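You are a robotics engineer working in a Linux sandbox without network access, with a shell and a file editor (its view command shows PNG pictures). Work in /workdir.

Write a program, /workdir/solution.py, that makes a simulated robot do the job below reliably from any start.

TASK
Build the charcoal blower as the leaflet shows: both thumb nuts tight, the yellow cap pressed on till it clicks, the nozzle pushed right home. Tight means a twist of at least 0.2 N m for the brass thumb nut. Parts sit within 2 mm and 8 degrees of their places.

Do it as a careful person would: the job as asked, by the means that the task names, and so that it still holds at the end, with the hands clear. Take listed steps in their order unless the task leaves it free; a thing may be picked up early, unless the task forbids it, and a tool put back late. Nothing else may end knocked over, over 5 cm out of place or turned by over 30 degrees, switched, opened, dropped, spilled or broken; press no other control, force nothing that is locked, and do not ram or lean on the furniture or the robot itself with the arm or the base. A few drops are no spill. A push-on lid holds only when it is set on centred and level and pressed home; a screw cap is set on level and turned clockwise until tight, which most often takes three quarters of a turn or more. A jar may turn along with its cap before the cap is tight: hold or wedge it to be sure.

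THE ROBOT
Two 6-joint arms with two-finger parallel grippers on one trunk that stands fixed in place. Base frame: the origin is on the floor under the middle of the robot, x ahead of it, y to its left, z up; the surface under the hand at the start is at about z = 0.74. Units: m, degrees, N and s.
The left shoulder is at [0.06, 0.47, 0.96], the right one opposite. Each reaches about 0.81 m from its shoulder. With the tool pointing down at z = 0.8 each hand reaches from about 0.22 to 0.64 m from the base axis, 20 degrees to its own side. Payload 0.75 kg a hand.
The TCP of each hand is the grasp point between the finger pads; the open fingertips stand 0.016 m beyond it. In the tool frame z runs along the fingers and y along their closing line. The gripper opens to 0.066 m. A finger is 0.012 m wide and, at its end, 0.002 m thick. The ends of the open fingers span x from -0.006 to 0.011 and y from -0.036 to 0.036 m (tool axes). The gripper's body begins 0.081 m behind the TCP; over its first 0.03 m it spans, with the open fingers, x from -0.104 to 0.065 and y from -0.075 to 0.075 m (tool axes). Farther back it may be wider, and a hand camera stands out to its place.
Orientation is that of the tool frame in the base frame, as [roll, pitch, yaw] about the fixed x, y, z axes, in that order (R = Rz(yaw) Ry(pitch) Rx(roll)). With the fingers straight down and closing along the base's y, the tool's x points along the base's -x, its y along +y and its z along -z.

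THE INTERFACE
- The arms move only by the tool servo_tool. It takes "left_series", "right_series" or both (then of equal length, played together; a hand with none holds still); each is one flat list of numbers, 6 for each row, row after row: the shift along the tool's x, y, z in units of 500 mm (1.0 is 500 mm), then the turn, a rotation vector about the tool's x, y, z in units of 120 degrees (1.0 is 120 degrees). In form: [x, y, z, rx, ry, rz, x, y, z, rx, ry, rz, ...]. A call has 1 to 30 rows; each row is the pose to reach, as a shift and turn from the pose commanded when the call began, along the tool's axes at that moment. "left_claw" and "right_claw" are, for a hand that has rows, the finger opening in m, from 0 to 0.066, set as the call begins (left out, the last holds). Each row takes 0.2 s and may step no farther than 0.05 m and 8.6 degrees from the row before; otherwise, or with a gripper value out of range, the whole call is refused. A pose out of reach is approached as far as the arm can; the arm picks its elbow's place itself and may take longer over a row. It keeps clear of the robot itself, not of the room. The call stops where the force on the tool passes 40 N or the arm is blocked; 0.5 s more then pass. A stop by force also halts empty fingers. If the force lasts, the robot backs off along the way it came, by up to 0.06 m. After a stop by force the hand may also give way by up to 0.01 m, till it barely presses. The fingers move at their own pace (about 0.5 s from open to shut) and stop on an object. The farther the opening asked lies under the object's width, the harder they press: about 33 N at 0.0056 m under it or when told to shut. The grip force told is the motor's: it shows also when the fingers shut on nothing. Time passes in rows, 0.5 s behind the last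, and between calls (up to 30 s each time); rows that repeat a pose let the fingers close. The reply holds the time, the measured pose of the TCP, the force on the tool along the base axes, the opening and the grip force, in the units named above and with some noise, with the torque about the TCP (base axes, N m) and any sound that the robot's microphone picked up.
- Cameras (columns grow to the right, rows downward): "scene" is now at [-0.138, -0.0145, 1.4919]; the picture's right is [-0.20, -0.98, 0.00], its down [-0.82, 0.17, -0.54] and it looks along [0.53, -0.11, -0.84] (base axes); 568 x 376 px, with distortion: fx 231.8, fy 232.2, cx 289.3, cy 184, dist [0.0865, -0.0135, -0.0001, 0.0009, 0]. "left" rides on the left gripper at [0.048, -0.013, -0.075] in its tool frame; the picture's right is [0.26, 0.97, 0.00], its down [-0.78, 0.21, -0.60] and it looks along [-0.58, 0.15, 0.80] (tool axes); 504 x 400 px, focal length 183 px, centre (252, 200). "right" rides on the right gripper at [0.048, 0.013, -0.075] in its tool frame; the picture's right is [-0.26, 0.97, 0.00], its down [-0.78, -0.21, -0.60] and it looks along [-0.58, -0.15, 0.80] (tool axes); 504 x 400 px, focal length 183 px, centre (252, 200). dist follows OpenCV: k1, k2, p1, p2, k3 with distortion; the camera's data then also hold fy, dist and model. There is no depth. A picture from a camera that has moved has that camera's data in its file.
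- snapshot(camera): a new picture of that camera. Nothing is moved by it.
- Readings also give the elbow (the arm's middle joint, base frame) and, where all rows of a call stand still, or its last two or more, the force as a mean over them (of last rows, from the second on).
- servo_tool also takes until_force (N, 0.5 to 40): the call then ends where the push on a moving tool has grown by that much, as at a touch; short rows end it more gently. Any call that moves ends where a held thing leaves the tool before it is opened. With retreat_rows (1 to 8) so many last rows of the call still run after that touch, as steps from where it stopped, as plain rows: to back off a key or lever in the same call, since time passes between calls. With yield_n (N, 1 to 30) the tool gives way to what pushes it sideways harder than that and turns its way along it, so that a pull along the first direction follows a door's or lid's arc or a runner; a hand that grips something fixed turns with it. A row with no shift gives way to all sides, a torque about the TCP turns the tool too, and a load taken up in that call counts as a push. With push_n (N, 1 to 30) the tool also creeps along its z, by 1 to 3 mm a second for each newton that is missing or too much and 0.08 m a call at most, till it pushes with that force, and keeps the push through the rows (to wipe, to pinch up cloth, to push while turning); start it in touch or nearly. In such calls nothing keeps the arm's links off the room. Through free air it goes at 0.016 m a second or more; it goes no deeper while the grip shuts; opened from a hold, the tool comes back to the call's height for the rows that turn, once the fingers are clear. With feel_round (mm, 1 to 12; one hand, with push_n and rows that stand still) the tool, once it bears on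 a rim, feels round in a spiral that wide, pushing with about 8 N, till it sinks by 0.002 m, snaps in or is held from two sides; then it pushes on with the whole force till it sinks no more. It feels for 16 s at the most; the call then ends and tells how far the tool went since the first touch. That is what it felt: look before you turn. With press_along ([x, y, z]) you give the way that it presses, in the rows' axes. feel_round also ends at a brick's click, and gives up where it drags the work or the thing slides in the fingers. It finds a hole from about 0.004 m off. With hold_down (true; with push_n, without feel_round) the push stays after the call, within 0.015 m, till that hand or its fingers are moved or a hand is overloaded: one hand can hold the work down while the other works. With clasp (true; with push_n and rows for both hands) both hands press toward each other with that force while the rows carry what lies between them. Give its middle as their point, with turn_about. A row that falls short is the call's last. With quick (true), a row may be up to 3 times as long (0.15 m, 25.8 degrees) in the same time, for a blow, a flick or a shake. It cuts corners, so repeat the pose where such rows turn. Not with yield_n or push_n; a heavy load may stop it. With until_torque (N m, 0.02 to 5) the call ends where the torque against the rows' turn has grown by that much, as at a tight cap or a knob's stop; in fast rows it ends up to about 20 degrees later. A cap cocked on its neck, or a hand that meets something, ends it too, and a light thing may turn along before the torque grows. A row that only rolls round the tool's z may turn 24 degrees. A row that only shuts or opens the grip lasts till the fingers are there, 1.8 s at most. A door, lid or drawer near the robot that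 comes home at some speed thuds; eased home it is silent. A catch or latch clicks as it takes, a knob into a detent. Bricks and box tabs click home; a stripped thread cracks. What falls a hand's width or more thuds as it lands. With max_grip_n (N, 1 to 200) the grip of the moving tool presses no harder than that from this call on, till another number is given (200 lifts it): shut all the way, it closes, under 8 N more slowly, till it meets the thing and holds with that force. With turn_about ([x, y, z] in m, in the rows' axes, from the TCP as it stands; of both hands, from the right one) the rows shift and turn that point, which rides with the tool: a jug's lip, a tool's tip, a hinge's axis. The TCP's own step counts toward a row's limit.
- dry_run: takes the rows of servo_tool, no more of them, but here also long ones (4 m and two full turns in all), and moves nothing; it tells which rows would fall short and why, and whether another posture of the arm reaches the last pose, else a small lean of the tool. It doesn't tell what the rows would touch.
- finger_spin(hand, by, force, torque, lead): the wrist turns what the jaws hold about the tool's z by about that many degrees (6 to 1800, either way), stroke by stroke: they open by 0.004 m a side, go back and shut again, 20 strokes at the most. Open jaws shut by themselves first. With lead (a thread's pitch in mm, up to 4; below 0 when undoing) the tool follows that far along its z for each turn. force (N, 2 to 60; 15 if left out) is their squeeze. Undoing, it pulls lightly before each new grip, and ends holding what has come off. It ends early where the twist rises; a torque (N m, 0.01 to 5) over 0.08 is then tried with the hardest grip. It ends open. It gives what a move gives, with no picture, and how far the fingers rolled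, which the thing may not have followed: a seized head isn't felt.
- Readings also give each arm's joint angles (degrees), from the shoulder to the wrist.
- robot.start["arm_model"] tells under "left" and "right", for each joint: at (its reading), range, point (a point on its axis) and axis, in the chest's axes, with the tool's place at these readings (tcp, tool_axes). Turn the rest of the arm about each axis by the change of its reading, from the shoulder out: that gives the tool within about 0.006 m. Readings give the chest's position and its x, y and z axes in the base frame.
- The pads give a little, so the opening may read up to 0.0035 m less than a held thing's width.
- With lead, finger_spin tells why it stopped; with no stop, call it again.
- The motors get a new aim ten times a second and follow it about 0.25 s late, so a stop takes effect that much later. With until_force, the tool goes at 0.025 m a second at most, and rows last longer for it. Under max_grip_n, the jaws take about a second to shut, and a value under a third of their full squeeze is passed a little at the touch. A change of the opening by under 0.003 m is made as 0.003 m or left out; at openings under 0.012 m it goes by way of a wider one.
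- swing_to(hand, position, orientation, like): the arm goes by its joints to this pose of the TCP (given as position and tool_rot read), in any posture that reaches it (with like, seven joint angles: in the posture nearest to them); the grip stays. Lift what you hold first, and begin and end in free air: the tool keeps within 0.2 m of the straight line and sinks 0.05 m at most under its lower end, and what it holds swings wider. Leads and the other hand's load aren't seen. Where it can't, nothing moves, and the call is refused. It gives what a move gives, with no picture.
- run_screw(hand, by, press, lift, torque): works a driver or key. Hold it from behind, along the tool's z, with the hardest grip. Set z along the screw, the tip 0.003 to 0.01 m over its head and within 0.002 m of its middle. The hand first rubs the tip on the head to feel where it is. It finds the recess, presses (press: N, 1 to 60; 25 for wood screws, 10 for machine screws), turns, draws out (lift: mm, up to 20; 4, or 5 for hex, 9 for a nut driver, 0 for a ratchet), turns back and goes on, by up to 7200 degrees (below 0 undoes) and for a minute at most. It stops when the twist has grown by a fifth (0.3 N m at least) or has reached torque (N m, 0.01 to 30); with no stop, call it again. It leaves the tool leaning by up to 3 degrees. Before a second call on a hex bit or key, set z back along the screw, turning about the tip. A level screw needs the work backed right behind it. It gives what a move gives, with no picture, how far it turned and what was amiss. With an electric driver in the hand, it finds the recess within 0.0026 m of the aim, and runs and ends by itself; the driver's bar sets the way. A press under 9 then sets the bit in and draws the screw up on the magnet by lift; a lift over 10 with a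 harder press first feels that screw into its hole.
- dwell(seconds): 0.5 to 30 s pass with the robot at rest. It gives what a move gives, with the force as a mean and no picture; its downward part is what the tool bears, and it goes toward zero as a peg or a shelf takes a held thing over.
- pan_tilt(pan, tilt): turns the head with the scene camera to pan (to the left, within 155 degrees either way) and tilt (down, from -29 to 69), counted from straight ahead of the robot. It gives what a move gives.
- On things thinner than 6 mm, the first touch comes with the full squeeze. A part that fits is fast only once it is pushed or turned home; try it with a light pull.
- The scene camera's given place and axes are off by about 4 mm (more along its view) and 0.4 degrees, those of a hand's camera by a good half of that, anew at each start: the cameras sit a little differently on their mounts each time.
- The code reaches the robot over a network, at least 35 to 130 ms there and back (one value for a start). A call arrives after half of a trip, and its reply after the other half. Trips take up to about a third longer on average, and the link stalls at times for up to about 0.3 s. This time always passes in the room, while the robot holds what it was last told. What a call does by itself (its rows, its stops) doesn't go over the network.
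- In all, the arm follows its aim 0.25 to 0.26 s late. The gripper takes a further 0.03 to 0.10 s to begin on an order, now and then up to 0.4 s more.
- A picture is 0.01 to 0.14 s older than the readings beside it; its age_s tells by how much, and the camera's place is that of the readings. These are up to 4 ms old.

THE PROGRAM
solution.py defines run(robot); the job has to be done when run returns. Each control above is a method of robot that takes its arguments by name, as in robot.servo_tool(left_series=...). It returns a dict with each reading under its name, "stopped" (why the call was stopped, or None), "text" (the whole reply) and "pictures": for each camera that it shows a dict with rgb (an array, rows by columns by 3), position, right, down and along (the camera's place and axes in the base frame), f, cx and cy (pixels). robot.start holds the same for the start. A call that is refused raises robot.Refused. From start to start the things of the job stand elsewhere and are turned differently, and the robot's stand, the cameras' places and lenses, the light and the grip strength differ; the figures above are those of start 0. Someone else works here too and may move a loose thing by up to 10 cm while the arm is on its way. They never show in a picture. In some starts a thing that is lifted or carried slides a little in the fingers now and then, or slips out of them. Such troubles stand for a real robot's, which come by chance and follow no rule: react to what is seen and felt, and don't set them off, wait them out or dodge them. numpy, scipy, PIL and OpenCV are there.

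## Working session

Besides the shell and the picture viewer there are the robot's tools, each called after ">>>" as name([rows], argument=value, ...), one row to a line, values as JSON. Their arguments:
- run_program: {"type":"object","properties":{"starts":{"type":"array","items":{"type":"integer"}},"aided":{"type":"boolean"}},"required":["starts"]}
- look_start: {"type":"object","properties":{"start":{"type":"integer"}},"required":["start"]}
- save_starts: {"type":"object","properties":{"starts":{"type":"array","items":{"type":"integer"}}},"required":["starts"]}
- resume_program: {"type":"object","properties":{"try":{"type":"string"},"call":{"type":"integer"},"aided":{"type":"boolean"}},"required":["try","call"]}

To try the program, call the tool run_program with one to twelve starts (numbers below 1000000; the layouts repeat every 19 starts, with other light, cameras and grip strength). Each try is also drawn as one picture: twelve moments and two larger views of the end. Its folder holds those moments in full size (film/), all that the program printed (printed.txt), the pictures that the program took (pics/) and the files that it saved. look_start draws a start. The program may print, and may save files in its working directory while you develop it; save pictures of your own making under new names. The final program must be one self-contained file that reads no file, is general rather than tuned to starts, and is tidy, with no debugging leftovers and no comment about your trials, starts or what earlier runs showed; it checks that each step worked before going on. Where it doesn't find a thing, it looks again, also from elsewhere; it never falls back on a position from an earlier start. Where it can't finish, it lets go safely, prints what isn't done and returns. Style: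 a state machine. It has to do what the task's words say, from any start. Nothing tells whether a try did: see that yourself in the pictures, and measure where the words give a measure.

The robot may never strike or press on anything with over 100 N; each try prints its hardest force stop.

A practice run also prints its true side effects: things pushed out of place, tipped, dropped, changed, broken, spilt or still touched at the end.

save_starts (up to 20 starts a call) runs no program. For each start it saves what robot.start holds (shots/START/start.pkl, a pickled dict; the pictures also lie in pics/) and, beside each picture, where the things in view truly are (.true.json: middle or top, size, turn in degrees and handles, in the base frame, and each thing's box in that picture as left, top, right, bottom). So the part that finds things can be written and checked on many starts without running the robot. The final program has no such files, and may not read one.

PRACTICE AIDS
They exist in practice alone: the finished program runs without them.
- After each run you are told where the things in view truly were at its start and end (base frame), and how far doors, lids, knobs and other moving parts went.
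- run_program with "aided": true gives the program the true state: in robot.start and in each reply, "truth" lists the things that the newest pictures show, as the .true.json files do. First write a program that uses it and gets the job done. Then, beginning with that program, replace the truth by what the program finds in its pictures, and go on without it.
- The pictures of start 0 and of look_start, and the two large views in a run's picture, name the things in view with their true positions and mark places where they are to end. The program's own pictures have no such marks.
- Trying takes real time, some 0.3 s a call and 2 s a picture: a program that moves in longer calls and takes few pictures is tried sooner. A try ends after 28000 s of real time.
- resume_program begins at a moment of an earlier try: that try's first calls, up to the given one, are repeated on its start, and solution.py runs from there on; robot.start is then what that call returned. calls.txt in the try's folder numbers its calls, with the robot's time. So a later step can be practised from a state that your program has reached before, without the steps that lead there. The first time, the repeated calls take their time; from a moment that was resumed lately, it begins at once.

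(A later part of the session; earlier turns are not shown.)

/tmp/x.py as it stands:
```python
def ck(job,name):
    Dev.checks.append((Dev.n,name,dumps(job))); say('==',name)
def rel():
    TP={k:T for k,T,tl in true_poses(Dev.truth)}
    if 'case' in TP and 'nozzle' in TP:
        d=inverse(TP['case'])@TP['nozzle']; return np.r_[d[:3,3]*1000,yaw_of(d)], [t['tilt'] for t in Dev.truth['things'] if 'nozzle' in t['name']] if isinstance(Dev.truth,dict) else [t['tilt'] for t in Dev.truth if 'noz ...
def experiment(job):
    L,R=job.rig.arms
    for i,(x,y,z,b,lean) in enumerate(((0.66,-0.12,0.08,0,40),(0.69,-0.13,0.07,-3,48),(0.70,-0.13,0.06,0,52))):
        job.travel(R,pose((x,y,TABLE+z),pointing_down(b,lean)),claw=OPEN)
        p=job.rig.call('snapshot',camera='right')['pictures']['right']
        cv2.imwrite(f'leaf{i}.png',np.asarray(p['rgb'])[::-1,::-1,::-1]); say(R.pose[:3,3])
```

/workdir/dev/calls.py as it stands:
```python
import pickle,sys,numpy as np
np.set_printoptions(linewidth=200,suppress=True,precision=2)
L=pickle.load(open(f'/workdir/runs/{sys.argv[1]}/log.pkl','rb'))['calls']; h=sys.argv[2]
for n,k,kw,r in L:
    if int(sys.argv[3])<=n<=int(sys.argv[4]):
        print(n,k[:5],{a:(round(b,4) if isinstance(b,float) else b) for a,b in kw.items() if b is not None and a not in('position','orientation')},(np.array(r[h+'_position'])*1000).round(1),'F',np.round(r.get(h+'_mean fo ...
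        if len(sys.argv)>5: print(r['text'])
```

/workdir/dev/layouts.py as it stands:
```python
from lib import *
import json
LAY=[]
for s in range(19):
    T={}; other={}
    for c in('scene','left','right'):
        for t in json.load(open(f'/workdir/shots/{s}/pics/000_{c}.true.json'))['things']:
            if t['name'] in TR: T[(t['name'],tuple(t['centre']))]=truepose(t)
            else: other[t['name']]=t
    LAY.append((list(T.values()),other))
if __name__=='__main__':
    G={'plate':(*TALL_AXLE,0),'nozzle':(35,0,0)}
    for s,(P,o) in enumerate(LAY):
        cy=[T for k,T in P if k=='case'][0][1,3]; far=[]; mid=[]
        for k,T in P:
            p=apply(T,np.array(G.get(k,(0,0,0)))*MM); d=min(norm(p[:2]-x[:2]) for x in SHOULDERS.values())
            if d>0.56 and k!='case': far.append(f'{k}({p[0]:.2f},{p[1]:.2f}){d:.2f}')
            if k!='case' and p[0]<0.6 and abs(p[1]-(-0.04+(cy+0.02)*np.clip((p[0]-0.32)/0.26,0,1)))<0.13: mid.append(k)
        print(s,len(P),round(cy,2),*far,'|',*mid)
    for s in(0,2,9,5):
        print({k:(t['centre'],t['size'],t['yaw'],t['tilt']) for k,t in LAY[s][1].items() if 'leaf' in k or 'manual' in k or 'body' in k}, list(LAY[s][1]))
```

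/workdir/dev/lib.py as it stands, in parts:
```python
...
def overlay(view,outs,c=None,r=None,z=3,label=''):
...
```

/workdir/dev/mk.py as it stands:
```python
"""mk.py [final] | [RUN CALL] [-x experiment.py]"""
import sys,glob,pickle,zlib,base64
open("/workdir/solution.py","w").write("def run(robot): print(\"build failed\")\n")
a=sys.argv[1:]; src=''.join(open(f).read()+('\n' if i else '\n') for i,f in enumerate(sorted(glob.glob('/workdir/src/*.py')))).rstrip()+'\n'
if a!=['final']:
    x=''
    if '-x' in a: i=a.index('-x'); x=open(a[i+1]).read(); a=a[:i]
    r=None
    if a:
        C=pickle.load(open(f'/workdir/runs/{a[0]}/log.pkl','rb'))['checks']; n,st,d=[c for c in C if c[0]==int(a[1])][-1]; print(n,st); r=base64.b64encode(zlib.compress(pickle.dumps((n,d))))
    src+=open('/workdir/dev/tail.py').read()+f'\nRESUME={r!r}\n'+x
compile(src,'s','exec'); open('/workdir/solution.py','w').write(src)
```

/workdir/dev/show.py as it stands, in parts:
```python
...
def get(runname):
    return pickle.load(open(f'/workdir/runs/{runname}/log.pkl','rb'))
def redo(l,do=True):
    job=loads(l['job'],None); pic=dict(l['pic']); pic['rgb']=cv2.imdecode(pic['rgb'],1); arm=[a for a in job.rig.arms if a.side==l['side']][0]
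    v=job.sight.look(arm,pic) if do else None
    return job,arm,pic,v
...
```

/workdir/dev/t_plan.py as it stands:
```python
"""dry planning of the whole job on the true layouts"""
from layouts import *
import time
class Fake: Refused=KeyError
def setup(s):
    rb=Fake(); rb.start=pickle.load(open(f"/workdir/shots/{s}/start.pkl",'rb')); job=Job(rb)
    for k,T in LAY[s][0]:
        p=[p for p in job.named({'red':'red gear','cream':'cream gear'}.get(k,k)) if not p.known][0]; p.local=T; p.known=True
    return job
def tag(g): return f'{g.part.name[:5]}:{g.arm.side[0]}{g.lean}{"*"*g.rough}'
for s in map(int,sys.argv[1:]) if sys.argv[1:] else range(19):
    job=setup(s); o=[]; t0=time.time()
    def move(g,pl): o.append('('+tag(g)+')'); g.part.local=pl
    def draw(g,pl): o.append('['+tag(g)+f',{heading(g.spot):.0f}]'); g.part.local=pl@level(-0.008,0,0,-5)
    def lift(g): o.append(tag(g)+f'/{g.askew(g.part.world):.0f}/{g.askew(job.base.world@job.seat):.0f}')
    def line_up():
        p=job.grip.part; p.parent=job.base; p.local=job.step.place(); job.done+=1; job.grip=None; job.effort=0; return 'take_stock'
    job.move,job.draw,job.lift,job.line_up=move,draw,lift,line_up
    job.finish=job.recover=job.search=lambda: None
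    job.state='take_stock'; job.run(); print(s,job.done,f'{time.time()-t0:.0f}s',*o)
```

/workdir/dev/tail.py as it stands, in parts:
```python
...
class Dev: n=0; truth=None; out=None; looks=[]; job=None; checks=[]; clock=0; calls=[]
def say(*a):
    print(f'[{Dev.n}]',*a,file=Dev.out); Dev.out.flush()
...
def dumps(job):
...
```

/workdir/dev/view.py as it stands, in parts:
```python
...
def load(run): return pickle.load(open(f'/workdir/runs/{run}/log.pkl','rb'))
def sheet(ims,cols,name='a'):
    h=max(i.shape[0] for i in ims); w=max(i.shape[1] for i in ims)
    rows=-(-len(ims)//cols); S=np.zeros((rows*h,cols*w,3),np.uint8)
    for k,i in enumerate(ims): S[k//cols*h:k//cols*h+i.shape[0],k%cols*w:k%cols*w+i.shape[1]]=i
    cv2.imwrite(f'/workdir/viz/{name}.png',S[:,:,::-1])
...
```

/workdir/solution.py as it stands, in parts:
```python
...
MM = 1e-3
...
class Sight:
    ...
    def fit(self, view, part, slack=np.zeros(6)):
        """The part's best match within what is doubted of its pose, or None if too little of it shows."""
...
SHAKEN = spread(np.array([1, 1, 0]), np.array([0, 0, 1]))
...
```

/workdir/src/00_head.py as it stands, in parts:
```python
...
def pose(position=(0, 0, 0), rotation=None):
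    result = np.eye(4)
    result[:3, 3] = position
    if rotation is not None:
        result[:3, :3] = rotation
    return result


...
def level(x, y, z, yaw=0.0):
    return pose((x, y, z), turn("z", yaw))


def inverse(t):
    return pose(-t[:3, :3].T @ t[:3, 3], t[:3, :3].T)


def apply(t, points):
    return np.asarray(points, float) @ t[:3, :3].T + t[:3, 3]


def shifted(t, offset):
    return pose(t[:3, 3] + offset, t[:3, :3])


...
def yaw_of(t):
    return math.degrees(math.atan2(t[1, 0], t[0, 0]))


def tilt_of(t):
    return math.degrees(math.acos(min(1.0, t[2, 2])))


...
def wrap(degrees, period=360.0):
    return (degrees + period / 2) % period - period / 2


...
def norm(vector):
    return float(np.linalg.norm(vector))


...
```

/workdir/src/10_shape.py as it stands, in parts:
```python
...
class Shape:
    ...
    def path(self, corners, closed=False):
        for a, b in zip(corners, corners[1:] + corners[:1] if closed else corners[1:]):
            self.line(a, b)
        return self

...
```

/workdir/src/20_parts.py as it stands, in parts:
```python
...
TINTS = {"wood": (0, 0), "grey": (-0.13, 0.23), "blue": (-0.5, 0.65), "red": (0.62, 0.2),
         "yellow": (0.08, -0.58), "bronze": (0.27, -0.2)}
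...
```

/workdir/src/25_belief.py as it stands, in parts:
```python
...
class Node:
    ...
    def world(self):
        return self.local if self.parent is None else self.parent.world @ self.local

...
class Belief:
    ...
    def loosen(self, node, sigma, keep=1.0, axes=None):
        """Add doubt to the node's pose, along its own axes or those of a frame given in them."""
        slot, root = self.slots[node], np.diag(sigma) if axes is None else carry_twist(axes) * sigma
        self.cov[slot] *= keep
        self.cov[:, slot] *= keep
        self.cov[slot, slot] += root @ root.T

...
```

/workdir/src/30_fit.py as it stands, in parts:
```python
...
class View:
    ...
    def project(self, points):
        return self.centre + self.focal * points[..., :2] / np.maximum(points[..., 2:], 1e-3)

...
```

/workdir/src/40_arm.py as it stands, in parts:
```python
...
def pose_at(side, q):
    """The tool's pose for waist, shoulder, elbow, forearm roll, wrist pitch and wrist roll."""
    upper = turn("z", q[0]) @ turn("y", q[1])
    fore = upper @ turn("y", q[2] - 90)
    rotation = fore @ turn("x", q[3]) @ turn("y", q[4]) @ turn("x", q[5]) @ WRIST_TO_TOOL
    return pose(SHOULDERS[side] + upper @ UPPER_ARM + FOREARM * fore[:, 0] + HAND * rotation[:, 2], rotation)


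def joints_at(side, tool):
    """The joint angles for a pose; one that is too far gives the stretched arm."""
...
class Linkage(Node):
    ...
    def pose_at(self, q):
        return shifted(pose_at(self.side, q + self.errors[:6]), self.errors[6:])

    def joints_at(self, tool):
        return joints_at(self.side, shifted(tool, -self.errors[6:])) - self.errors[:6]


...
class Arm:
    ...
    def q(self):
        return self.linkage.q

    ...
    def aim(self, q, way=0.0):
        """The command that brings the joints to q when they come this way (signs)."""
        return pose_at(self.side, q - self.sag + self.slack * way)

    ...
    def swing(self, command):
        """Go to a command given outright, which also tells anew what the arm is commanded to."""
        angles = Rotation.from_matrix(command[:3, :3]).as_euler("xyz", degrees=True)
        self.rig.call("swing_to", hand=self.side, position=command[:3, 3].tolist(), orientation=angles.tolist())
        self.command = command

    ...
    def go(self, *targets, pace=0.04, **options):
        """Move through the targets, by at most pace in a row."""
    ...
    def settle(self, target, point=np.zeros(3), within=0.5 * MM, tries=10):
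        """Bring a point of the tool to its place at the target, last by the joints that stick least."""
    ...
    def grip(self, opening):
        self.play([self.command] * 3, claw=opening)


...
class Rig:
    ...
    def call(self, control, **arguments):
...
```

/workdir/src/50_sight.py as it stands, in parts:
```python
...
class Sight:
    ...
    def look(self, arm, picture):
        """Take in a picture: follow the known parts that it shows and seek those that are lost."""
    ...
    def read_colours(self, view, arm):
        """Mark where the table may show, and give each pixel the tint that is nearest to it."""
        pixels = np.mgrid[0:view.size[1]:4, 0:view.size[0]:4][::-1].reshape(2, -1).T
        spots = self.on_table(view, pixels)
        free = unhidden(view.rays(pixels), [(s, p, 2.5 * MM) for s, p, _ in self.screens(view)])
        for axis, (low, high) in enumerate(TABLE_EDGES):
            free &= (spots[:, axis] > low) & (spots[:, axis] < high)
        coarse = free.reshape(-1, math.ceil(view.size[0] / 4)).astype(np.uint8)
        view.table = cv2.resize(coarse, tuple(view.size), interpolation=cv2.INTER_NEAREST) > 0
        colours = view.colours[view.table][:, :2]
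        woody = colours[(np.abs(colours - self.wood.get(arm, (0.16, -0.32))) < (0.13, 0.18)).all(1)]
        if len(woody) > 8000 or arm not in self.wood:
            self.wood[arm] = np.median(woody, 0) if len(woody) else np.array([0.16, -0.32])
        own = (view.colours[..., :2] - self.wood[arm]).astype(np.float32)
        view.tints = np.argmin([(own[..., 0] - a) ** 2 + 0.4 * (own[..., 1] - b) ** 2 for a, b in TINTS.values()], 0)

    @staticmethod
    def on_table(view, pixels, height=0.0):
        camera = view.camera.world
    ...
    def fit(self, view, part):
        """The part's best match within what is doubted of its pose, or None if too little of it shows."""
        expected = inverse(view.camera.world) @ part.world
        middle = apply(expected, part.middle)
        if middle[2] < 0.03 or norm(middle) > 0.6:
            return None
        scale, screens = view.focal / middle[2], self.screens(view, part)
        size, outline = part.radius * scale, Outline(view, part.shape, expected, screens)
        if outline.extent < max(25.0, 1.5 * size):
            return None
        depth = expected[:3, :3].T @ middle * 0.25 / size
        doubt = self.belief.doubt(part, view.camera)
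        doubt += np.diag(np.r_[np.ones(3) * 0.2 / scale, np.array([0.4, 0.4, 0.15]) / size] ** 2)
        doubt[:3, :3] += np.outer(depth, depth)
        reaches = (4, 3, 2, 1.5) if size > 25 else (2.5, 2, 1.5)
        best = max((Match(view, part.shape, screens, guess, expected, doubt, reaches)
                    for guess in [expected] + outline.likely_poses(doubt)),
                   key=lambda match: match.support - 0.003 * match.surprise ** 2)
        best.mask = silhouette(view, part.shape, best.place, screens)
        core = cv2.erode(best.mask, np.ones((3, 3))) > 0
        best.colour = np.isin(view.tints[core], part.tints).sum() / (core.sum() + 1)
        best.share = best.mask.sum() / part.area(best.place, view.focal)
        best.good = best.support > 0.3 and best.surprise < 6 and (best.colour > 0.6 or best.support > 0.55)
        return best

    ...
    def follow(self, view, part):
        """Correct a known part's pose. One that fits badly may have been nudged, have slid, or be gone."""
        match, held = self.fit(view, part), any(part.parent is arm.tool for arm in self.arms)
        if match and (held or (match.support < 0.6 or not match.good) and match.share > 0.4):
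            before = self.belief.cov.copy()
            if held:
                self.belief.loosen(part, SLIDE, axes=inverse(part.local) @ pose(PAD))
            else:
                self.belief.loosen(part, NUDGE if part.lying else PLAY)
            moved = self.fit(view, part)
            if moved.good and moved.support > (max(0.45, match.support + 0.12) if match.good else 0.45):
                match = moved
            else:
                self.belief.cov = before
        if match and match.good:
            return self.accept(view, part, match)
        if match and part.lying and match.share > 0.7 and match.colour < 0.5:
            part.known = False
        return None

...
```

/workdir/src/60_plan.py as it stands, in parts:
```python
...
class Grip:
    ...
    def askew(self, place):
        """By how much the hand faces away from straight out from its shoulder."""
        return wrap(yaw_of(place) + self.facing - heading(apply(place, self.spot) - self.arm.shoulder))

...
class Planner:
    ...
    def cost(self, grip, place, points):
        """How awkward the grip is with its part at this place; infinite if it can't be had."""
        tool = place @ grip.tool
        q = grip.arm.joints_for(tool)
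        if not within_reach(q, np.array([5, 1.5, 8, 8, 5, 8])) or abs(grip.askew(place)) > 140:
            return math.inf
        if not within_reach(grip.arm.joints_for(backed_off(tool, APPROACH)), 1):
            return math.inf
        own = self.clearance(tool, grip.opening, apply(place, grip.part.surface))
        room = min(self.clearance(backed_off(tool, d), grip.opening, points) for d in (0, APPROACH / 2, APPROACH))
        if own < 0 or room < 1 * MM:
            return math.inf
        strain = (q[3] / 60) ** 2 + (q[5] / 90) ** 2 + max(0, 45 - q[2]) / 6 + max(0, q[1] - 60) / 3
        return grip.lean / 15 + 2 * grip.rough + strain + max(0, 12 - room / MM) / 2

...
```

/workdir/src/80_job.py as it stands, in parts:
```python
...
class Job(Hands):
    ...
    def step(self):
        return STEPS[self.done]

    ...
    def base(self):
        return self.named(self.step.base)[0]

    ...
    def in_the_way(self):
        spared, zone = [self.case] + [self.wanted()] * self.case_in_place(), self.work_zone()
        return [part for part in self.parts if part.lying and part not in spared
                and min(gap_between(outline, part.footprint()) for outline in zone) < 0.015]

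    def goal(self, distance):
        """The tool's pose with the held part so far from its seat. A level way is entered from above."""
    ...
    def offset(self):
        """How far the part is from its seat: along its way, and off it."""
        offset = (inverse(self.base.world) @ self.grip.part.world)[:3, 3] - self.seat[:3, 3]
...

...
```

```bash
cd /workdir && sed -i 's/spared, zone = \[self.case\] + \[self.wanted()\] \* self.case_in_place(), self.work_zone()/spared, zone = (self.case, self.wanted() if self.case_in_place() else None), self.work_zone()/' src/80_job.py && cd dev && (python3 t_plan.py 0 1 2 3 4 5 6 7 8 > /tmp/a.txt & python3 t_plan.py 9 10 11 12 13 14 15 16 17 18 > /tmp/b.txt; wait; cat /tmp/a.txt /tmp/b.txt)
```

```text
0 10 21s (cap:r12) [case:r30,168] bush:r0/4/-7 fan:l0/7/7 (plate:l22) plate:l0/30/55 nut:l0/3/2 (nut:l30) nut:r0/3/-0 cream:r0/33/36 red g:r0/-78/25 crank:r0/-19/5 cap:r0/0/25 (nozzl:r45*) nozzl:r12/-42/24
1 10 22s (nut:l0) (cream:r0) (crank:r12) [case:l12,-172] bush:r0/-5/-7 fan:l0/-7/4 plate:l0/57/40 nut:l0/4/2 (nut:r22) nut:r0/0/-0 cream:r0/60/36 (red g:r22*) red g:r0/-25/25 crank:r0/0/-135 cap:l0/1/-35 (nozzl:r12) nozzl:r12/140/24
2 10 15s (red g:r0) (nut:r0) [case:r30,168] bush:l0/-2/-2 fan:l0/-12/1 (plate:l45) plate:l0/-25/55 nut:l0/6/2 nut:r0/0/-0 cream:r0/78/36 red g:r0/0/25 crank:r0/109/5 cap:r0/-7/25 nozzl:r12/102/24
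3 10 17s (nut:l0) (nut:r0) (cap:r0) (fan:l12) [case:r12,168] bush:r0/-0/-7 fan:l0/0/-2 (plate:l22*) plate:l0/71/40 nut:l0/0/2 nut:r0/-0/-0 cream:r0/53/36 (red g:r38) red g:r0/-40/25 crank:r0/39/-135 cap:r0/0/25 (nozzl:r0) nozzl:r12/140/24
4 10 17s (nut:r0) (bush:r12) (cap:r0) [case:r30,168] bush:r0/0/-7 fan:l0/-10/-5 plate:l0/85/40 nut:l0/3/2 nut:r0/0/-0 cream:r0/2/36 red g:r0/-3/25 (crank:r22*) crank:r0/-79/45 cap:r0/0/25 nozzl:r12/12/24
5 10 25s (cream:l0) (crank:r0) (cap:r12) (nut:l0) [case:l12,-172] (bush:r22) bush:r0/0/-7 fan:l0/1/4 plate:l0/-38/-95 nut:l0/0/2 (nut:l30) nut:r0/-29/-0 cream:l0/75/-4 (red g:r38) red g:l0/24/55 crank:r0/0/-135 cap:r0/0/25 nozzl:r12/-55/24
6 10 21s (crank:r0) (nut:l0) (cap:r0) [case:r30,168] (bush:r12) bush:r0/0/-7 fan:l0/-6/7 (plate:l12) plate:l0/-75/70 nut:l0/0/2 (nut:r22) nut:r0/0/-0 cream:r0/4/36 red g:r0/-1/25 crank:r0/-20/25 cap:r0/0/25 (nozzl:r0) nozzl:r12/140/24
7 10 19s (cream:r0) (bush:l0) [case:l30,-172] bush:l0/0/-2 fan:l0/-1/1 (plate:l30) plate:l0/10/55 nut:l0/6/2 (nut:l22) nut:r0/44/-0 cream:r0/-30/36 red g:r0/113/25 crank:r0/99/5 cap:r0/5/25 nozzl:r12/-39/24
8 10 22s (crank:l0) (cap:l0) (nut:l0) (cream:r12) [case:l0,-172] (bush:r30) bush:l0/3/-2 fan:l0/8/7 plate:l0/71/40 nut:l0/0/2 (nut:l30) nut:r0/7/-0 cream:r0/0/36 red g:r0/44/25 crank:l0/20/-35 cap:l0/0/-35 nozzl:r22/26/24
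9 10 21s (red g:l0) (cap:l0) (bush:r0) [case:l0,-172] bush:r0/0/-7 fan:l0/2/10 plate:l0/28/55 nut:l0/3/2 (nut:l30) nut:r0/-5/-0 cream:r0/-68/51 red g:l0/0/55 (crank:r22) crank:r0/0/-135 cap:l0/0/-35 nozzl:r12/-102/24
10 10 20s (cream:r0) (nut:l0) (crank:r12) (cap:r0) [case:r30,168] bush:l0/6/-2 fan:l0/-1/-8 plate:l0/38/-95 nut:l0/-6/2 (nut:l30) nut:r0/3/-0 cream:r0/45/36 red g:r0/7/25 crank:l0/-50/125 cap:r0/0/25 (nozzl:r0) nozzl:r12/140/24
11 10 18s (bush:l12) (cap:l0) (nut:l0) [case:l12,-172] bush:l0/0/-2 fan:l0/6/-2 plate:l0/36/-95 nut:l0/-7/2 (nut:r22) nut:r0/0/-0 (cream:r22) cream:r0/15/36 red g:r0/22/25 crank:r0/-96/45 cap:l0/0/-35 (nozzl:r12) nozzl:r12/140/24
12 10 18s (cream:l0) (nut:r0) [case:l30,-172] bush:r0/6/-7 fan:l0/1/7 plate:l0/51/55 nut:l0/3/2 nut:r0/-0/-0 cream:l0/0/-4 red g:r0/-0/25 (crank:r12*) crank:r0/79/5 cap:r0/-3/25 (nozzl:r12) nozzl:r12/140/24
13 10 18s (cap:r0) (cream:l0) [case:l12,-172] bush:r0/-3/-7 fan:l0/-13/-2 plate:l0/41/-95 nut:l0/6/2 (nut:l30) nut:r0/3/-0 cream:l0/75/-4 red g:r0/-17/25 crank:r0/-80/45 cap:r0/0/25 nozzl:r22/6/24
14 10 19s (red g:r0) (nut:l0) (nut:l0) (cap:r0) [case:r30,168] bush:l0/7/-2 fan:l0/2/-14 plate:l0/70/40 nut:l0/0/2 (nut:r12) nut:r0/0/-0 cream:r0/-68/51 red g:r0/0/25 (nozzl:r12*) (crank:r45) crank:r0/80/5 cap:r0/0/25 nozzl:r12/-38/24
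15 10 18s (red g:r0) (cap:r12) [case:r30,168] bush:r0/2/-7 fan:l0/-14/1 (plate:l12) plate:l0/-30/-95 nut:l0/79/2 (nut:l30) nut:r0/3/-0 cream:r0/64/36 red g:r0/0/25 crank:r0/16/5 cap:l0/-50/-35 nozzl:r22/46/24
16 10 19s (cap:l0) (nut:l0) (red g:r12) (bush:l0) [case:l12,-172] bush:l0/0/-2 fan:l0/6/7 (plate:l22*) plate:l0/16/55 nut:l0/0/2 (nut:r12) nut:r0/0/-0 cream:r0/-6/36 red g:r0/0/25 crank:r0/73/5 cap:l0/0/-35 nozzl:r12/27/24
17 10 23s (red g:r0) (fan:l0) (cap:r0) (nut:l0) (cream:r0) [case:r30,168] bush:r0/3/-7 fan:l0/0/13 plate:l0/-80/85 (nut:l12) nut:l0/0/2 (nut:l30) nut:r0/3/-0 cream:r0/-30/36 red g:r0/0/25 (crank:r12) crank:r0/0/5 cap:r0/0/25 nozzl:r12/-98/24
18 10 15s (cap:l0) (crank:l12) (nut:r0) [case:r30,168] bush:r0/-3/-7 fan:l0/-8/-2 (plate:l22) plate:l0/30/-95 nut:l0/-7/2 nut:r0/0/-0 cream:r0/86/36 red g:r0/-7/25 crank:l0/-40/125 cap:l0/0/-35 nozzl:r12/-27/24
```

```bash
cd /workdir && python3 - <<'E'
p='src/60_plan.py'; s=open(p).read()
s=s.replace("return grip.lean / 15 + 2 * grip.rough + strain + max(0, 12 - room / MM) / 2","strain += max(0, abs(grip.askew(place)) - 100) / 10\n        return grip.lean / 15 + 2 * grip.rough + strain + max(0, 12 - room / MM) / 2")
open(p,'w').write(s)
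E
cat > dev/brief.py <<'E'
"""brief.py RUN... : one short account for each run"""
import sys,glob,re
for r in sys.argv[1:]:
  for f in sorted(glob.glob(f'/workdir/runs/{r}*/out.txt')):
    o=[]; last=None
    for l in open(f):
        l=l.rstrip(); m=re.match(r'\[(\d+)\] (.*)',l)
        if not m: o.append('\n   '+l); continue
        n,t=m.groups(); t=t.strip()
        if t.startswith('=='):
            st=t.split()[1]
            if st in('search','recover') or (st=='line_up' and last=='enter'): o.append(f'<{st}@{n}>')
            last=st
        elif t.startswith('take'): w=t.split(); o.append(w[1][:4]+('' if last=='fetch' else '~'))
        elif t.startswith('look'):
            ch=re.findall(r' (-[a-z]+)',t.split('|')[0]); o+=ch
        elif t.startswith('settle failed'): o.append('sf')
        elif t.startswith(('gap','off')): pass
        elif 'heard: snap' in t: o.append('SNAP')
        elif 'twist' in t and 'stopped' in t or 'torque' in t and 'Setback' not in t: o.append('tq')
        else: o.append(f'\n   [{n}] {t[:170]}\n  ')
    print(f.split('/')[3],*o)
E
python3 dev/mk.py
```

```text
(no output)
```

>>> run_program(starts=[100], aided=true)

```text
start 100: the program ran to its end; ended at 1229 s after 835 calls; force stops 0; side effects: none; picture: runs/032_start100/film.png
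truly, at the start (base frame, m): bronze bush middle [0.57, -0.092, 0.745], turned 54.0 degrees; fan wheel middle [0.426, 0.246, 0.761], turned -30.0 degrees; blower side plate middle [0.61, 0.324, 0.765], turned 10.0 degrees; cream double gear middle [0.337, 0.095, 0.75], turned -6.0 degrees; red crank gear middle [0.641, -0.104, 0.75], turned 28.0 degrees; blower crank middle [0.396, -0.128, 0.761], turned -36.0 degrees; blower nozzle middle [0.574, -0.299, 0.757], turned 143.0 degrees; brass thumb nut middle [0.544, 0.208, 0.747], turned 59.0 degrees; brass thumb nut middle [0.433, 0.065, 0.747], turned -64.0 degrees; yellow crank cap middle [0.426, -0.014, 0.747], turned -153.0 degrees; blue blower case middle [0.587, 0.055, 0.77], turned -90.0 degrees; blower leaflet middle [0.808, -0.001, 0.873], turned -89.0 degrees
truly, at the end (base frame, m): fan wheel middle [0.3, -0.011, 0.776], turned -59.0 degrees; blower side plate middle [0.293, -0.019, 0.805], turned -95.0 degrees; cream double gear middle [0.302, 0.022, 0.797], turned -95.0 degrees; red crank gear middle [0.333, -0.001, 0.809], turned 88.0 degrees; blower crank middle [0.333, -0.026, 0.829], turned -92.0 degrees; blower nozzle middle [0.251, -0.138, 0.758], turned -94.0 degrees; brass thumb nut middle [0.332, -0.076, 0.791], turned -56.0 degrees; brass thumb nut middle [0.244, 0.034, 0.791], turned -105.0 degrees; yellow crank cap middle [0.333, -0.001, 0.828], turned -110.0 degrees; blue faucet lever middle [0.478, 0.602, 0.746], turned -140.0 degrees; blue gland nut middle [0.46, 0.69, 0.748], turned -90.0 degrees; brass spindle middle [0.57, 0.61, 0.766], turned -90.0 degrees; black seat ring middle [0.55, 0.68, 0.745], turned -90.0 degrees
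```

```bash
cd /workdir && python3 dev/brief.py 032; grep -E "==|off|failed" runs/032_start100/out.txt | grep -v -E "take_stock|fetch" | cut -c1-110 | tr '\n' ';' | sed 's/t=[0-9]*;\[[0-9]*\]  //g' | tr ';' '\n' | head -90
```

```text
032_start100 <search@2> crea~ cran~ cap~ nut~ case~ -nozzle -bush <search@135> bush bush 
   [187] >> Setback: the bush has slipped in the fingers.
   <recover@187> fan plat sf <line_up@262> sf nut -nut tq nut nut tq crea red sf red cran sf sf <line_up@683> cap SNAP nozz sf <line_up@779> sf sf 
   [835] >> The blower is built.
   
   [835] done real 790 sim 1229 looks 182
  
[0] == begin t=0
[2] == search t=7
[32] == clear_way t=54
[48] == clear_way t=75
[69] == clear_way t=106
[86] == clear_way t=126
[106] == draw_case t=157
[135] == search t=195
[175] == line_up  off [ 0.   0.  58.7] yaw -0.0 tilt 0.6
[183] == enter  off [ 0.   0.2 45.9] yaw 0.0 tilt 0.3
[185] == slide_on  off [-0.1 -0.9 29.8] yaw 0.0 tilt 0.2
[187] == recover t=267
[188] == check  off [-0.   0.  -0.1] yaw -0.0 tilt 0.0
[203] == line_up  off [ 0.1 -0.3 49.2] yaw -0.1 tilt 0.2
[210] == enter  off [ 0.3  0.3 36.3] yaw -0.1 tilt 0.3
[212] == slide_on  off [ 0. -0.  0.] yaw -0.1 tilt 0.0
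[219] == check  off [-0.1  0.2  0.3] yaw -0.8 tilt 0.3
[236] == line_up  settle failed 10 [-0.47  0.73 -0.01] [-0.2   0.02  0.02] [-60.  46.  64.   0.  70.  88.]
[259]   off [-0.4  0.  20. ] yaw 0.2 tilt 0.0
[259] == enter  off [ 0.4  2.4 16.8] yaw 0.1 tilt 0.6
[262] == line_up  settle failed 10 [-0.01  1.04  0.03] [-0.22 -0.17  0.05] [-61.  46.  63.   4.  72.  85.]
[284]   off [ 0.1  0.5 20.2] yaw -0.0 tilt 0.2
[284] == enter  off [ 0.2 -0.2  7.3] yaw 0.1 tilt 0.1
[286] == slide_on  off [0. 0. 0.] yaw 0.1 tilt 0.0
[290] == check  off [ 0.2 -0.2  1.4] yaw 0.2 tilt 0.1
[305] == line_up  off [ 0.4  0.2 16.1] yaw 0.0 tilt 0.4
[313] == enter  off [0.  0.  6.6] yaw 0.0 tilt 0.1
[316] == check  off [0.  0.  6.4] yaw -0.0 tilt 0.3
[318] == screw  off [0.  0.5 2. ] yaw 0.0 tilt 0.6
[405] == check  off [-0.   0.5  1.8] yaw -0.0 tilt 0.6
[437] == line_up  off [ 0.   0.3 16.8] yaw 0.0 tilt 0.7
[444] == enter  off [ 0.  -0.   6.7] yaw -0.0 tilt 0.1
[447] == check  off [0. 0. 7.] yaw -0.0 tilt 0.2
[449] == screw  off [ 0.5 -0.3  1. ] yaw 0.0 tilt 0.9
[535] == check  off [ 0.5 -0.3  0.9] yaw 0.0 tilt 0.8
[549] == line_up  off [ 0.  -0.3 25.7] yaw 0.2 tilt 0.4
[564] == enter  off [ 0.3 -0.2 14. ] yaw -0.3 tilt 0.4
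[566] == slide_on  off [ 0. -0. -0.] yaw 0.1 tilt 0.3
[571] == check  off [0.1 0.1 0.3] yaw -0.1 tilt 0.5
[593]   settle failed 10 [ 0.77 -0.02  1.74] [-0.03  0.08  0.06] [33. 61. 55. -8. 27.  8.]
[614] == line_up  off [-0.2  0.1 35.1] yaw 0.3 tilt 0.5
[621] == enter  off [ 0.4 -0.3 23.8] yaw 0.3 tilt 0.4
[623] == slide_on  off [-0. -0. -0.] yaw 0.0 tilt 0.3
[629] == check  off [-0.   0.  -0.4] yaw 0.1 tilt 0.4
[646] == line_up  settle failed 10 [-0.6  -0.69 -1.14] [-0.05 -0.06  0.09] [ 60.  44.  64.  -2.  71. 132.]
[672]   settle failed 10 [1.39 2.08 0.27] [ 0.5  -0.42 -0.02] [ 60.  45.  64.  -2.  71. 133.]
[680]   off [ 0.2 -0.1 16.7] yaw 0.2 tilt 0.7
[680] == enter  off [ 0.9 -0.5  9.5] yaw -0.2 tilt 0.2
[683] == line_up  off [ 0.5  0.1 16.1] yaw -0.2 tilt 0.7
[690] == enter  off [-0.1  0.4  3.7] yaw -0.1 tilt 0.7
[692] == slide_on  off [ 0. -0.  0.] yaw -0.0 tilt 0.8
[695] == check  off [0.  0.4 0.3] yaw 2.3 tilt 0.7
[712] == line_up  off [ 0.3  0.1 12.8] yaw 0.0 tilt 0.6
[720] == enter  off [0.  0.  2.3] yaw -0.0 tilt 0.3
[723] == check  off [-0.1 -0.2  1.3] yaw 0.0 tilt 0.3
[725] == press  off [-0.1 -0.2  1.3] yaw 0.0 tilt 0.3
[731] == check  off [-0.2 -0.2  0.2] yaw 0.0 tilt 0.2
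[750] == line_up  settle failed 10 [-1.07 -0.   -0.41] [ 0.2  -0.03  0.23] [ 56.  21. 125.  11.  27. -43.]
[776]   off [  0.  -29.2   0.2] yaw 0.0 tilt 0.1
[776] == enter  off [  0.9 -26.8   0.5] yaw -0.0 tilt 0.4
[779] == line_up  settle failed 10 [-0.51  0.2   0.19] [-0.12 -0.06  0.19] [ 56.  21. 124.   9.  28. -40.]
[804]   settle failed 10 [0.9  0.12 0.09] [-0.21  0.13 -0.02] [ 56.  21. 124.   9.  27. -40.]
[808]   off [ -0.  -28.9   0.2] yaw 0.2 tilt 0.2
[808] == enter  off [  0.8 -21.2  -0.4] yaw 0.2 tilt 0.3
[810] == slide_on  off [-0. -0. -0.] yaw 0.0 tilt 0.0
[817] == check  off [ 0.1 -0.   0.2] yaw -0.1 tilt 2.3
[819] == push_home  off [0.4 0.2 0.8] yaw -0.0 tilt 2.9
[831] == check  off [0.4 0.5 0.9] yaw -0.0 tilt 3.0
[833] == finish t=1223
```

View /workdir/runs/032_start100/film.png

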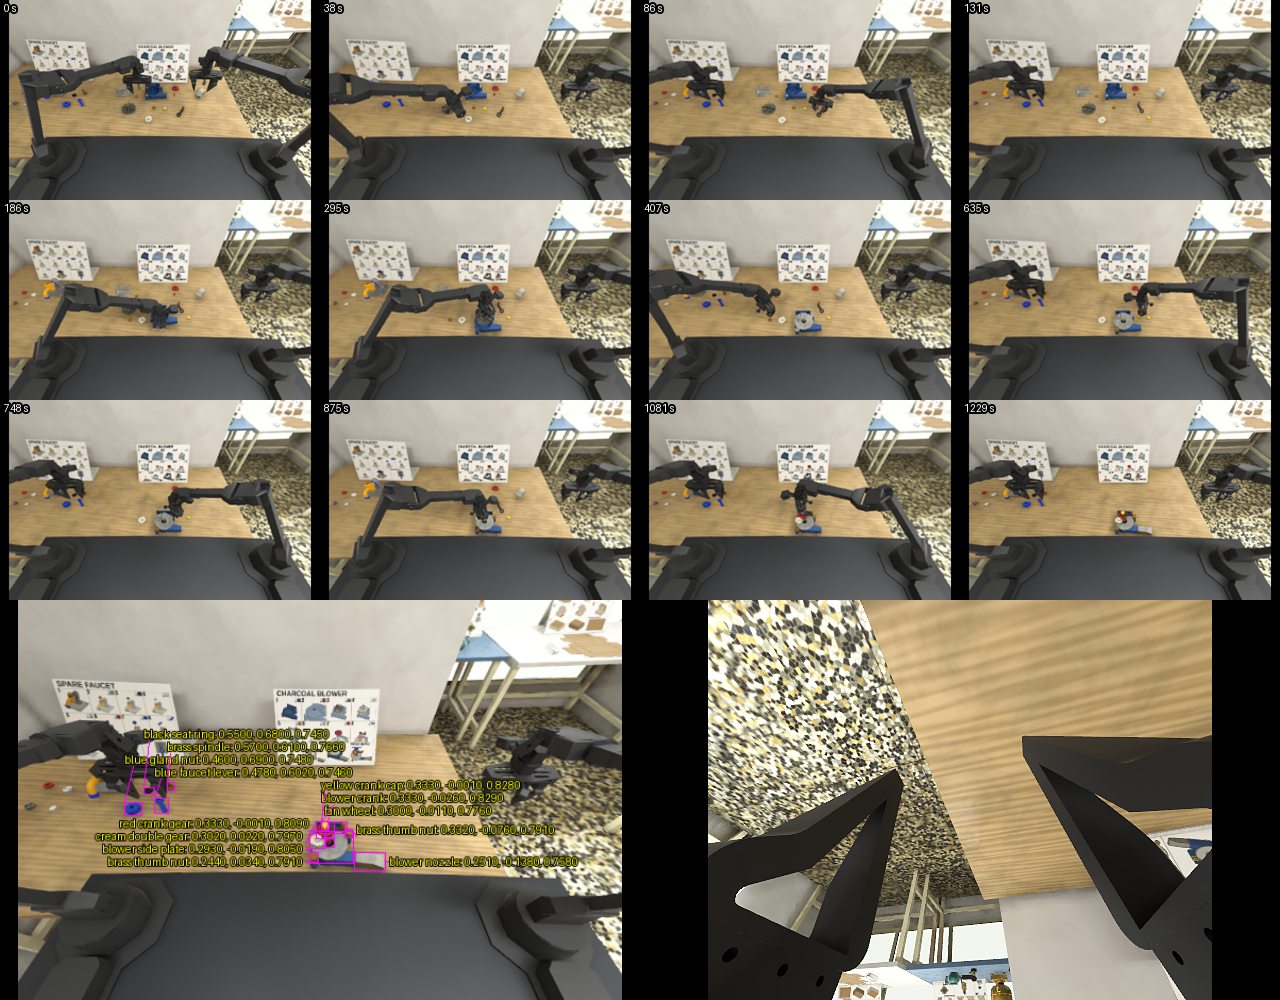

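```bash
cd /workdir && python3 dev/calls.py 032_start100 right 183 188; python3 dev/calls.py 032_start100 left 240 262 | cut -c1-150; sed -n '/\[32\]/q;p' runs/032_start100/out.txt | cut -c1-220; grep -A12 "\[106\] == draw" runs/032_start100/out.txt | cut -c1-200; python3 - <<'E'
import pickle,time
L=pickle.load(open('/workdir/runs/032_start100/log.pkl','rb'))
import os; print(os.path.getsize('/workdir/runs/032_start100/log.pkl')/1e6,'MB')
E
df -h /workdir | tail -1; du -sh runs/032_start100
```

```text
184 servo {} [306.3  -5.3 807.1] F [-3.7 -6.9  0.4] M [ 0.05 -0.03 -0.06] gap 14.7 30 
186 servo {} [306.6  -4.7 799.9] F [1.9 0.7 2.1] M [-0.1   0.01  0.01] gap 14.7 30 
187 servo {} [306.2  -6.2 791.1] F [-2.3 -3.6  0.2] M [ 0.1   0.08 -0.08] gap 6.7 30 
188 servo {'right_claw': 0.03} [306.2  -6.2 791. ] F [-2.1 -3.7  1.3] M [ 0.04 -0.01 -0.08] gap 29.7 0 
241 servo {} [329.1   2.2 825.4] F [-0.7 -0.3  1.1] M [ 0.08 -0.03  0.04] gap 13.0 29 
243 servo {} [330.7   1.2 825.2] F [ 2.2 -4.5 -2.9] M [ 0.04 -0.02  0.01] gap 13.0 30 
244 servo {} [329.8   2.6 825.4] F [ 3.7 -5.2 -4.1] M [-0.06 -0.09 -0.06] gap 13.0 30 
245 servo {} [329.    2.1 825.6] F [ 3.4 -6.  -2.4] M [ 0.08 -0.03  0.02] gap 13.0 30 
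246 servo {} [330.5   1.6 825.7] F [ 2.8 -5.2 -1.4] M [0.06 0.03 0.01] gap 13.0 30 
247 servo {} [328.8   3.4 825.5] F [-0.9  0.2 -2.2] M [ 0.03 -0.12  0.05] gap 13.0 30 
248 servo {} [330.3   1.5 825.6] F [ 4.6 -6.8 -2.9] M [ 0.03  0.03 -0.04] gap 13.0 30 
249 servo {} [330.    2.3 825.6] F [ 2.9 -3.7 -2.1] M [-0.03 -0.06  0.02] gap 13.0 30 
250 servo {} [330.    2.4 825.6] F [ 2.2 -2.7 -1.1] M [ 0.02 -0.02 -0.03] gap 13.0 30 
251 servo {} [328.9   3.  825.5] F [-0.5 -0.7 -1.2] M [ 0.   -0.08 -0.01] gap 13.0 30 
252 servo {} [329.1   2.8 825.6] F [-0.6  0.5 -0.8] M [-0.03 -0.09  0.06] gap 13.0 30 
254 servo {} [329.3   2.9 826.4] F [-2.4  5.5 -1.8] M [-0.01 -0.07  0.03] gap 13.0 30 
255 servo {} [330.3   1.6 825.1] F [-1.8  4.1 -1. ] M [ 0.02  0.05 -0.06] gap 13.0 30 
256 servo {} [329.7   1.9 825.5] F [ 3.4 -7.6 -2.8] M [ 0.1  -0.04  0.06] gap 13.0 30 
257 servo {} [329.8   1.7 825.7] F [ 2.8 -5.1 -2.8] M [ 0.   -0.12  0.01] gap 13.0 30 
258 servo {} [329.4   2.5 825.8] F [ 2.3 -3.9 -1.3] M [ 0.03 -0.01 -0.02] gap 13.0 30 
260 servo {} [330.3   2.4 818.4] F [-1.8  1.7  5.2] M [-0.1   0.    0.03] gap 13.2 30 
262 servo {} [329.2   4.  823.2] F [-0.5  1.5 -3.7] M [-0.07 -0.01 -0.02] gap 13.0 30 
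[0] == begin t=0
[0]  look 0 l +fan +crank +cream gear +nut +nut +cap | fan:5,-2,0,0d crank:3,-4,-0,-0d cream:4,-2,0,-0d nut:4,-2,-0 nut:6,-2,-0 cap:5,-4,0
[0]  look 1 r +nozzle +red gear | nozzl:2,-3,0,-0d red g:3,-3,0,-3d
[2] == search t=7
[4]  look 2 r +case | case
[6]  look 3 r | 
[8]  look 4 r | 
[10]  look 5 r | 
[12]  look 6 r +bush | bush:5,-1,-0
[14]  look 7 r | 
[16]  look 8 r | 
[20]  look 9 l | 
[22]  look 10 l | 
[24]  look 11 l | 
[26]  look 12 l +plate | plate:-2,6,0,2d
[28]  look 13 l | 
[30]  look 14 l | 
[106] == draw_case t=157
[106] take case left lean 12 askew -41  [0.58 0.08]
[108]  look 32 l -nozzle | case:0,1,0,0d
[118]  look 33 l | case:0,1,0,0d
[126]   gap 4.0 of 5.0
[135]  look 34 l -bush | case:0,-1,0,0d
[135] == take_stock t=195
[135] == search t=195
[139]  look 35 r | 
[141]  look 36 r | 
[143]  look 37 r | 
[145]  look 38 r +nozzle +bush | nozzl:1,-2,0,0d bush:2,-1,-0
[145] == take_stock t=212
83.893059 MB
/dev/vda        252G  2.5G   79G   3% /
139M	runs/032_start100
```

```bash
cd /workdir && grep -E " -[a-z]" runs/032_start100/out.txt | grep look | cut -c1-150; cat > dev/why.py <<'E'
"""why.py RUN look:part ... : fit statistics for a part in a look, with picture"""
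from show import *
L=get(sys.argv[1])['looks']; ims=[]
for a in sys.argv[2:]:
    i,name=a.split(':'); name=name.replace('_',' ')
    job,arm,pic,_=redo(L[int(i)],False); S=job.sight; keep=[]
    f=S.follow
    def follow(view,part):
        if part.name==name:
            m=S.fit(view,part); d=norm(part.centre-view.camera.world[:3,3])
            print(a,f'dist {d:.2f} size {part.radius*183/d:.1f}',m and f's{m.support:.2f},c{m.colour:.2f},h{m.share:.2f},u{m.surprise:.1f}', np.bincount(view.tints[m.mask>0],minlength=6) if m else '')
            if m: keep.append((m,part.centre))
        return f(view,part)
    S.follow=follow; v=S.look(arm,pic)
    for m,c in keep:
        r=max(25,np.ptp(m.outline.pixels,axis=0).max()*0.8 if len(m.outline.pixels) else 25)
        ims.append(overlay(v,[m.outline],v.project(apply(inverse(arm.camera.world),c)),r,170/r,a))
sheet(ims,min(4,len(ims)))
E
python3 dev/why.py 032_start100 32:nozzle 34:bush $(grep -E " -nut" runs/032_start100/out.txt | awk '{print $3":nut"}')
```

```text
[108]  look 32 l -nozzle | case:0,1,0,0d
[135]  look 34 l -bush | case:0,-1,0,0d
[318]  look 82 l -nut | case:-0,-1,0,0d plate:0,-1,2,-0d fan:0,-1,-0,0d nut:0,-0,0
32:nozzle dist 0.48 size 18.9 s0.54,c0.42,h1.00,u0.5 [399 289   0   0   0   0]
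34:bush dist 0.40 size 3.6 s0.20,c0.00,h0.98,u0.1 [111  12   0   0   0   0]
82:nut dist 0.14 size 16.6 s0.75,c0.99,h0.99,u0.6 [126   2   0   0 994  15]
82:nut dist 0.42 size 5.6 s0.13,c0.00,h0.75,u0.4 [ 71 148   0   0   0   0]
```

View /workdir/viz/a.png

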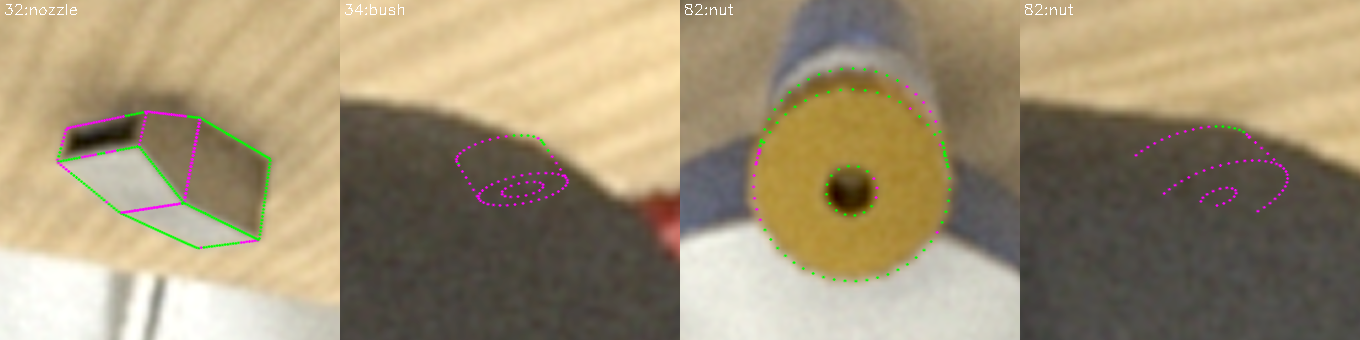

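```bash
cd /workdir && python3 - <<'E'
def sub(p,*pairs):
    s=open(p).read()
    for a,b in pairs:
        assert s.count(a)==1,(p,a,s.count(a)); s=s.replace(a,b)
    open(p,'w').write(s)
sub('src/50_sight.py',
("best.good = best.support > 0.3 and best.surprise < 6 and (best.colour > 0.6 or best.support > 0.55)",
 "best.good = best.support > max(0.3, 0.6 - 0.4 * best.colour) and best.surprise < 6"),
('''        if match and part.lying and match.share > 0.7 and match.colour < 0.5:
            part.known = False
''','''        if match and part.lying and match.share > 0.7 and match.support < 0.35:
            part.known = view.bare[match.mask > 0].mean() < 0.6
'''),
('''for a, b in TINTS.values()], 0)
''','''for a, b in TINTS.values()], 0)
        light = np.median(view.colours[view.table][:, 2]) if view.table.any() else math.inf
        view.bare = view.table & (view.tints == 0) & (view.colours[..., 2] > light - 0.6)
'''))
E
cat > /tmp/head.py <<'E'
def ck(job,name):
    Dev.checks.append((Dev.n,name,dumps(job))); say('==',name)
def off(job):
    g=job.grip; b=job.base; return np.r_[((inverse(b.world)@g.part.world)[:3,3]-job.seat[:3,3])*1000,wrap(yaw_of(g.part.world)-yaw_of(b.world@job.seat),g.part.period or 1e-6),tilt_of(g.part.world)].round(1)
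E
cat /tmp/head.py > /tmp/x.py; cat >> /tmp/x.py <<'E'
def experiment(job):
    arm=job.grip.arm; step=job.step; seat=job.seat; part=job.grip.part; way=np.array(step.way,float)
    for dx,dy,yaw in((1.8,0,0),(0,1.8,0),(-1.5,-1.5,0),(0,0,1.5),(1,-1,-1.2)):
        job.seat=seat@level(dx*MM*way[2],dy*MM,dx*MM*(1-way[2]),yaw)
        arm.settle(job.goal(step.rise+0.003),part.local[:3,3],within=1*MM,tries=3)
        arm.go(job.goal(step.rise-0.002),pace=0.002); job.seat=seat
        say('touch',dx,dy,yaw,off(job))
        along=(-arm.pose[:3,:3].T@job.base.world[:3,:3]@way).tolist()
        r=job.rig.call('servo_tool',**{arm.side+'_series':[0.0]*18},push_n=10,feel_round=3,press_along=along)
        say('felt',off(job),round(Dev.clock))
        arm.command=pose_at(arm.side,arm.q); arm.swing(arm.aim(arm.q))
        job.belief.loosen(job.case,SHAKEN); job.look(arm); say('seen',off(job))
        d=job.offset()[0]
        arm.go(shifted(arm.pose,(step.rise+0.004-d)*job.base.world[:3,:3]@way),pace=0.004); job.look(arm)
    job.state=None
E
python3 dev/mk.py 032_start100 259 -x /tmp/x.py
```

```text
259 enter
```

>>> resume_program(try="032_start100", call=259, aided=true)

```text
start 100: the program ran to its end; ended at 476 s after 43 calls; force stops 0; side effects: bl side is still touched; picture: runs/033_start100/film.png
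truly, at the start (base frame, m): bronze bush middle [0.57, -0.092, 0.745], turned 54.0 degrees; fan wheel middle [0.426, 0.246, 0.761], turned -30.0 degrees; blower side plate middle [0.61, 0.324, 0.765], turned 10.0 degrees; cream double gear middle [0.337, 0.095, 0.75], turned -6.0 degrees; red crank gear middle [0.641, -0.104, 0.75], turned 28.0 degrees; blower crank middle [0.396, -0.128, 0.761], turned -36.0 degrees; blower nozzle middle [0.574, -0.299, 0.757], turned 143.0 degrees; brass thumb nut middle [0.544, 0.208, 0.747], turned 59.0 degrees; brass thumb nut middle [0.433, 0.065, 0.747], turned -64.0 degrees; yellow crank cap middle [0.426, -0.014, 0.747], turned -153.0 degrees; blue blower case middle [0.587, 0.055, 0.77], turned -90.0 degrees; blower leaflet middle [0.808, -0.001, 0.873], turned -89.0 degrees
truly, at the end (base frame, m): fan wheel middle [0.304, -0.007, 0.776], turned -54.0 degrees; blower side plate middle [0.304, -0.014, 0.824], turned -91.0 degrees; cream double gear middle [0.33, 0.139, 0.75], turned -6.0 degrees; red crank gear middle [0.641, -0.104, 0.75], turned 28.0 degrees; blower crank middle [0.432, -0.128, 0.762], turned 22.0 degrees; blower nozzle middle [0.574, -0.299, 0.757], turned 143.0 degrees; brass thumb nut middle [0.33, 0.22, 0.747], turned -61.0 degrees; yellow crank cap middle [0.349, -0.177, 0.747], turned -153.0 degrees; blue blower case middle [0.311, -0.032, 0.77], turned -88.0 degrees
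```

```bash
cd /workdir && grep -v -E "look|settle" runs/033_start100/out.txt | cut -c1-330
```

```text
[261] touch 1.8 0 0 [ 0.6 -0.2 15.8  0.   0.1]
[262] servo_tool the left tool went since the first touch: [-0.0007, 0.0009, -0.0037]
[262] felt [ 0.   0.2 -1.7 -0.2  1.1] 381
[264] seen [-0.2  0.7  1.   0.5  0.9]
[270] touch 0 1.8 0 [ 0.2  0.8 13.   0.2  0.3]
[271] servo_tool the left tool went since the first touch: [0.0002, 0.0014, -0.0003]
[271] felt [ 0.   2.   0.7 -2.5  2.2] 408
[273] seen [ 0.7  2.5  2.3 -2.3  1.7]
[279] touch -1.5 -1.5 0 [ 0.3 -0.2 14.7  0.4  0.2]
[280] servo_tool the left tool went since the first touch: [0.0012, 0.0011, -0.0002]
[280] felt [ 1.3  1.3  3.1 -1.   1.5] 435
[282] seen [ 0.5  0.5  0.9 -0.3  1.1]
[288] touch 0 0 1.5 [-0.8  0.1 15.   1.5  0.1]
[289] servo_tool the left tool went since the first touch: [-0.0004, 0.0005, 0.0]
[289] felt [-1.3  0.1  0.9  1.2  1.4] 461
[291] seen [-0.6  0.5  2.   1.2  1. ]
[297] touch 1 -1 -1.2 [ 1.9 -1.9 16.5 -1.1  0.3]
[298] servo_tool the left tool went since the first touch: [0.0016, -0.0021, -0.0062] stopped in row 3 (left hand): it sank and bears again, or is held from two sides; the commanded pose is now the measured one
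[298] felt [ 3.7 -5.4  8.4 -0.9  1.6] 473
[300] seen [ 3.6 -4.8 15.1 -2.  13.5]
```

```bash
cd /workdir; cat /tmp/head.py > /tmp/x.py; cat >> /tmp/x.py <<'E'
def experiment(job):
    arm=job.grip.arm; step=job.step; part=job.grip.part; log=[]
    _p=arm.play
    def play(c,**k):
        r=_p(c,**k); log.append((tag,joints_at(arm.side,arm.command),arm.q.copy(),arm.sag.copy(),arm.slack.copy(),off(job))); return r
    arm.play=play
    top=step.rise+0.02
    for k in range(14):
        tag='up'; arm.go(job.goal(top),pace=0.004)
        tag='settle'; n=Dev.n; arm.settle(job.goal(top),part.local[:3,3],tries=5); a=off(job); n=Dev.n-n
        tag='peck'; arm.go(job.goal(top-0.006),pace=0.002); say(n,a,off(job))
    del arm.play
    pickle.dump(log,open('pl.pkl','wb')); job.state=None
E
python3 dev/mk.py 032_start100 259 -x /tmp/x.py
```

```text
259 enter
```

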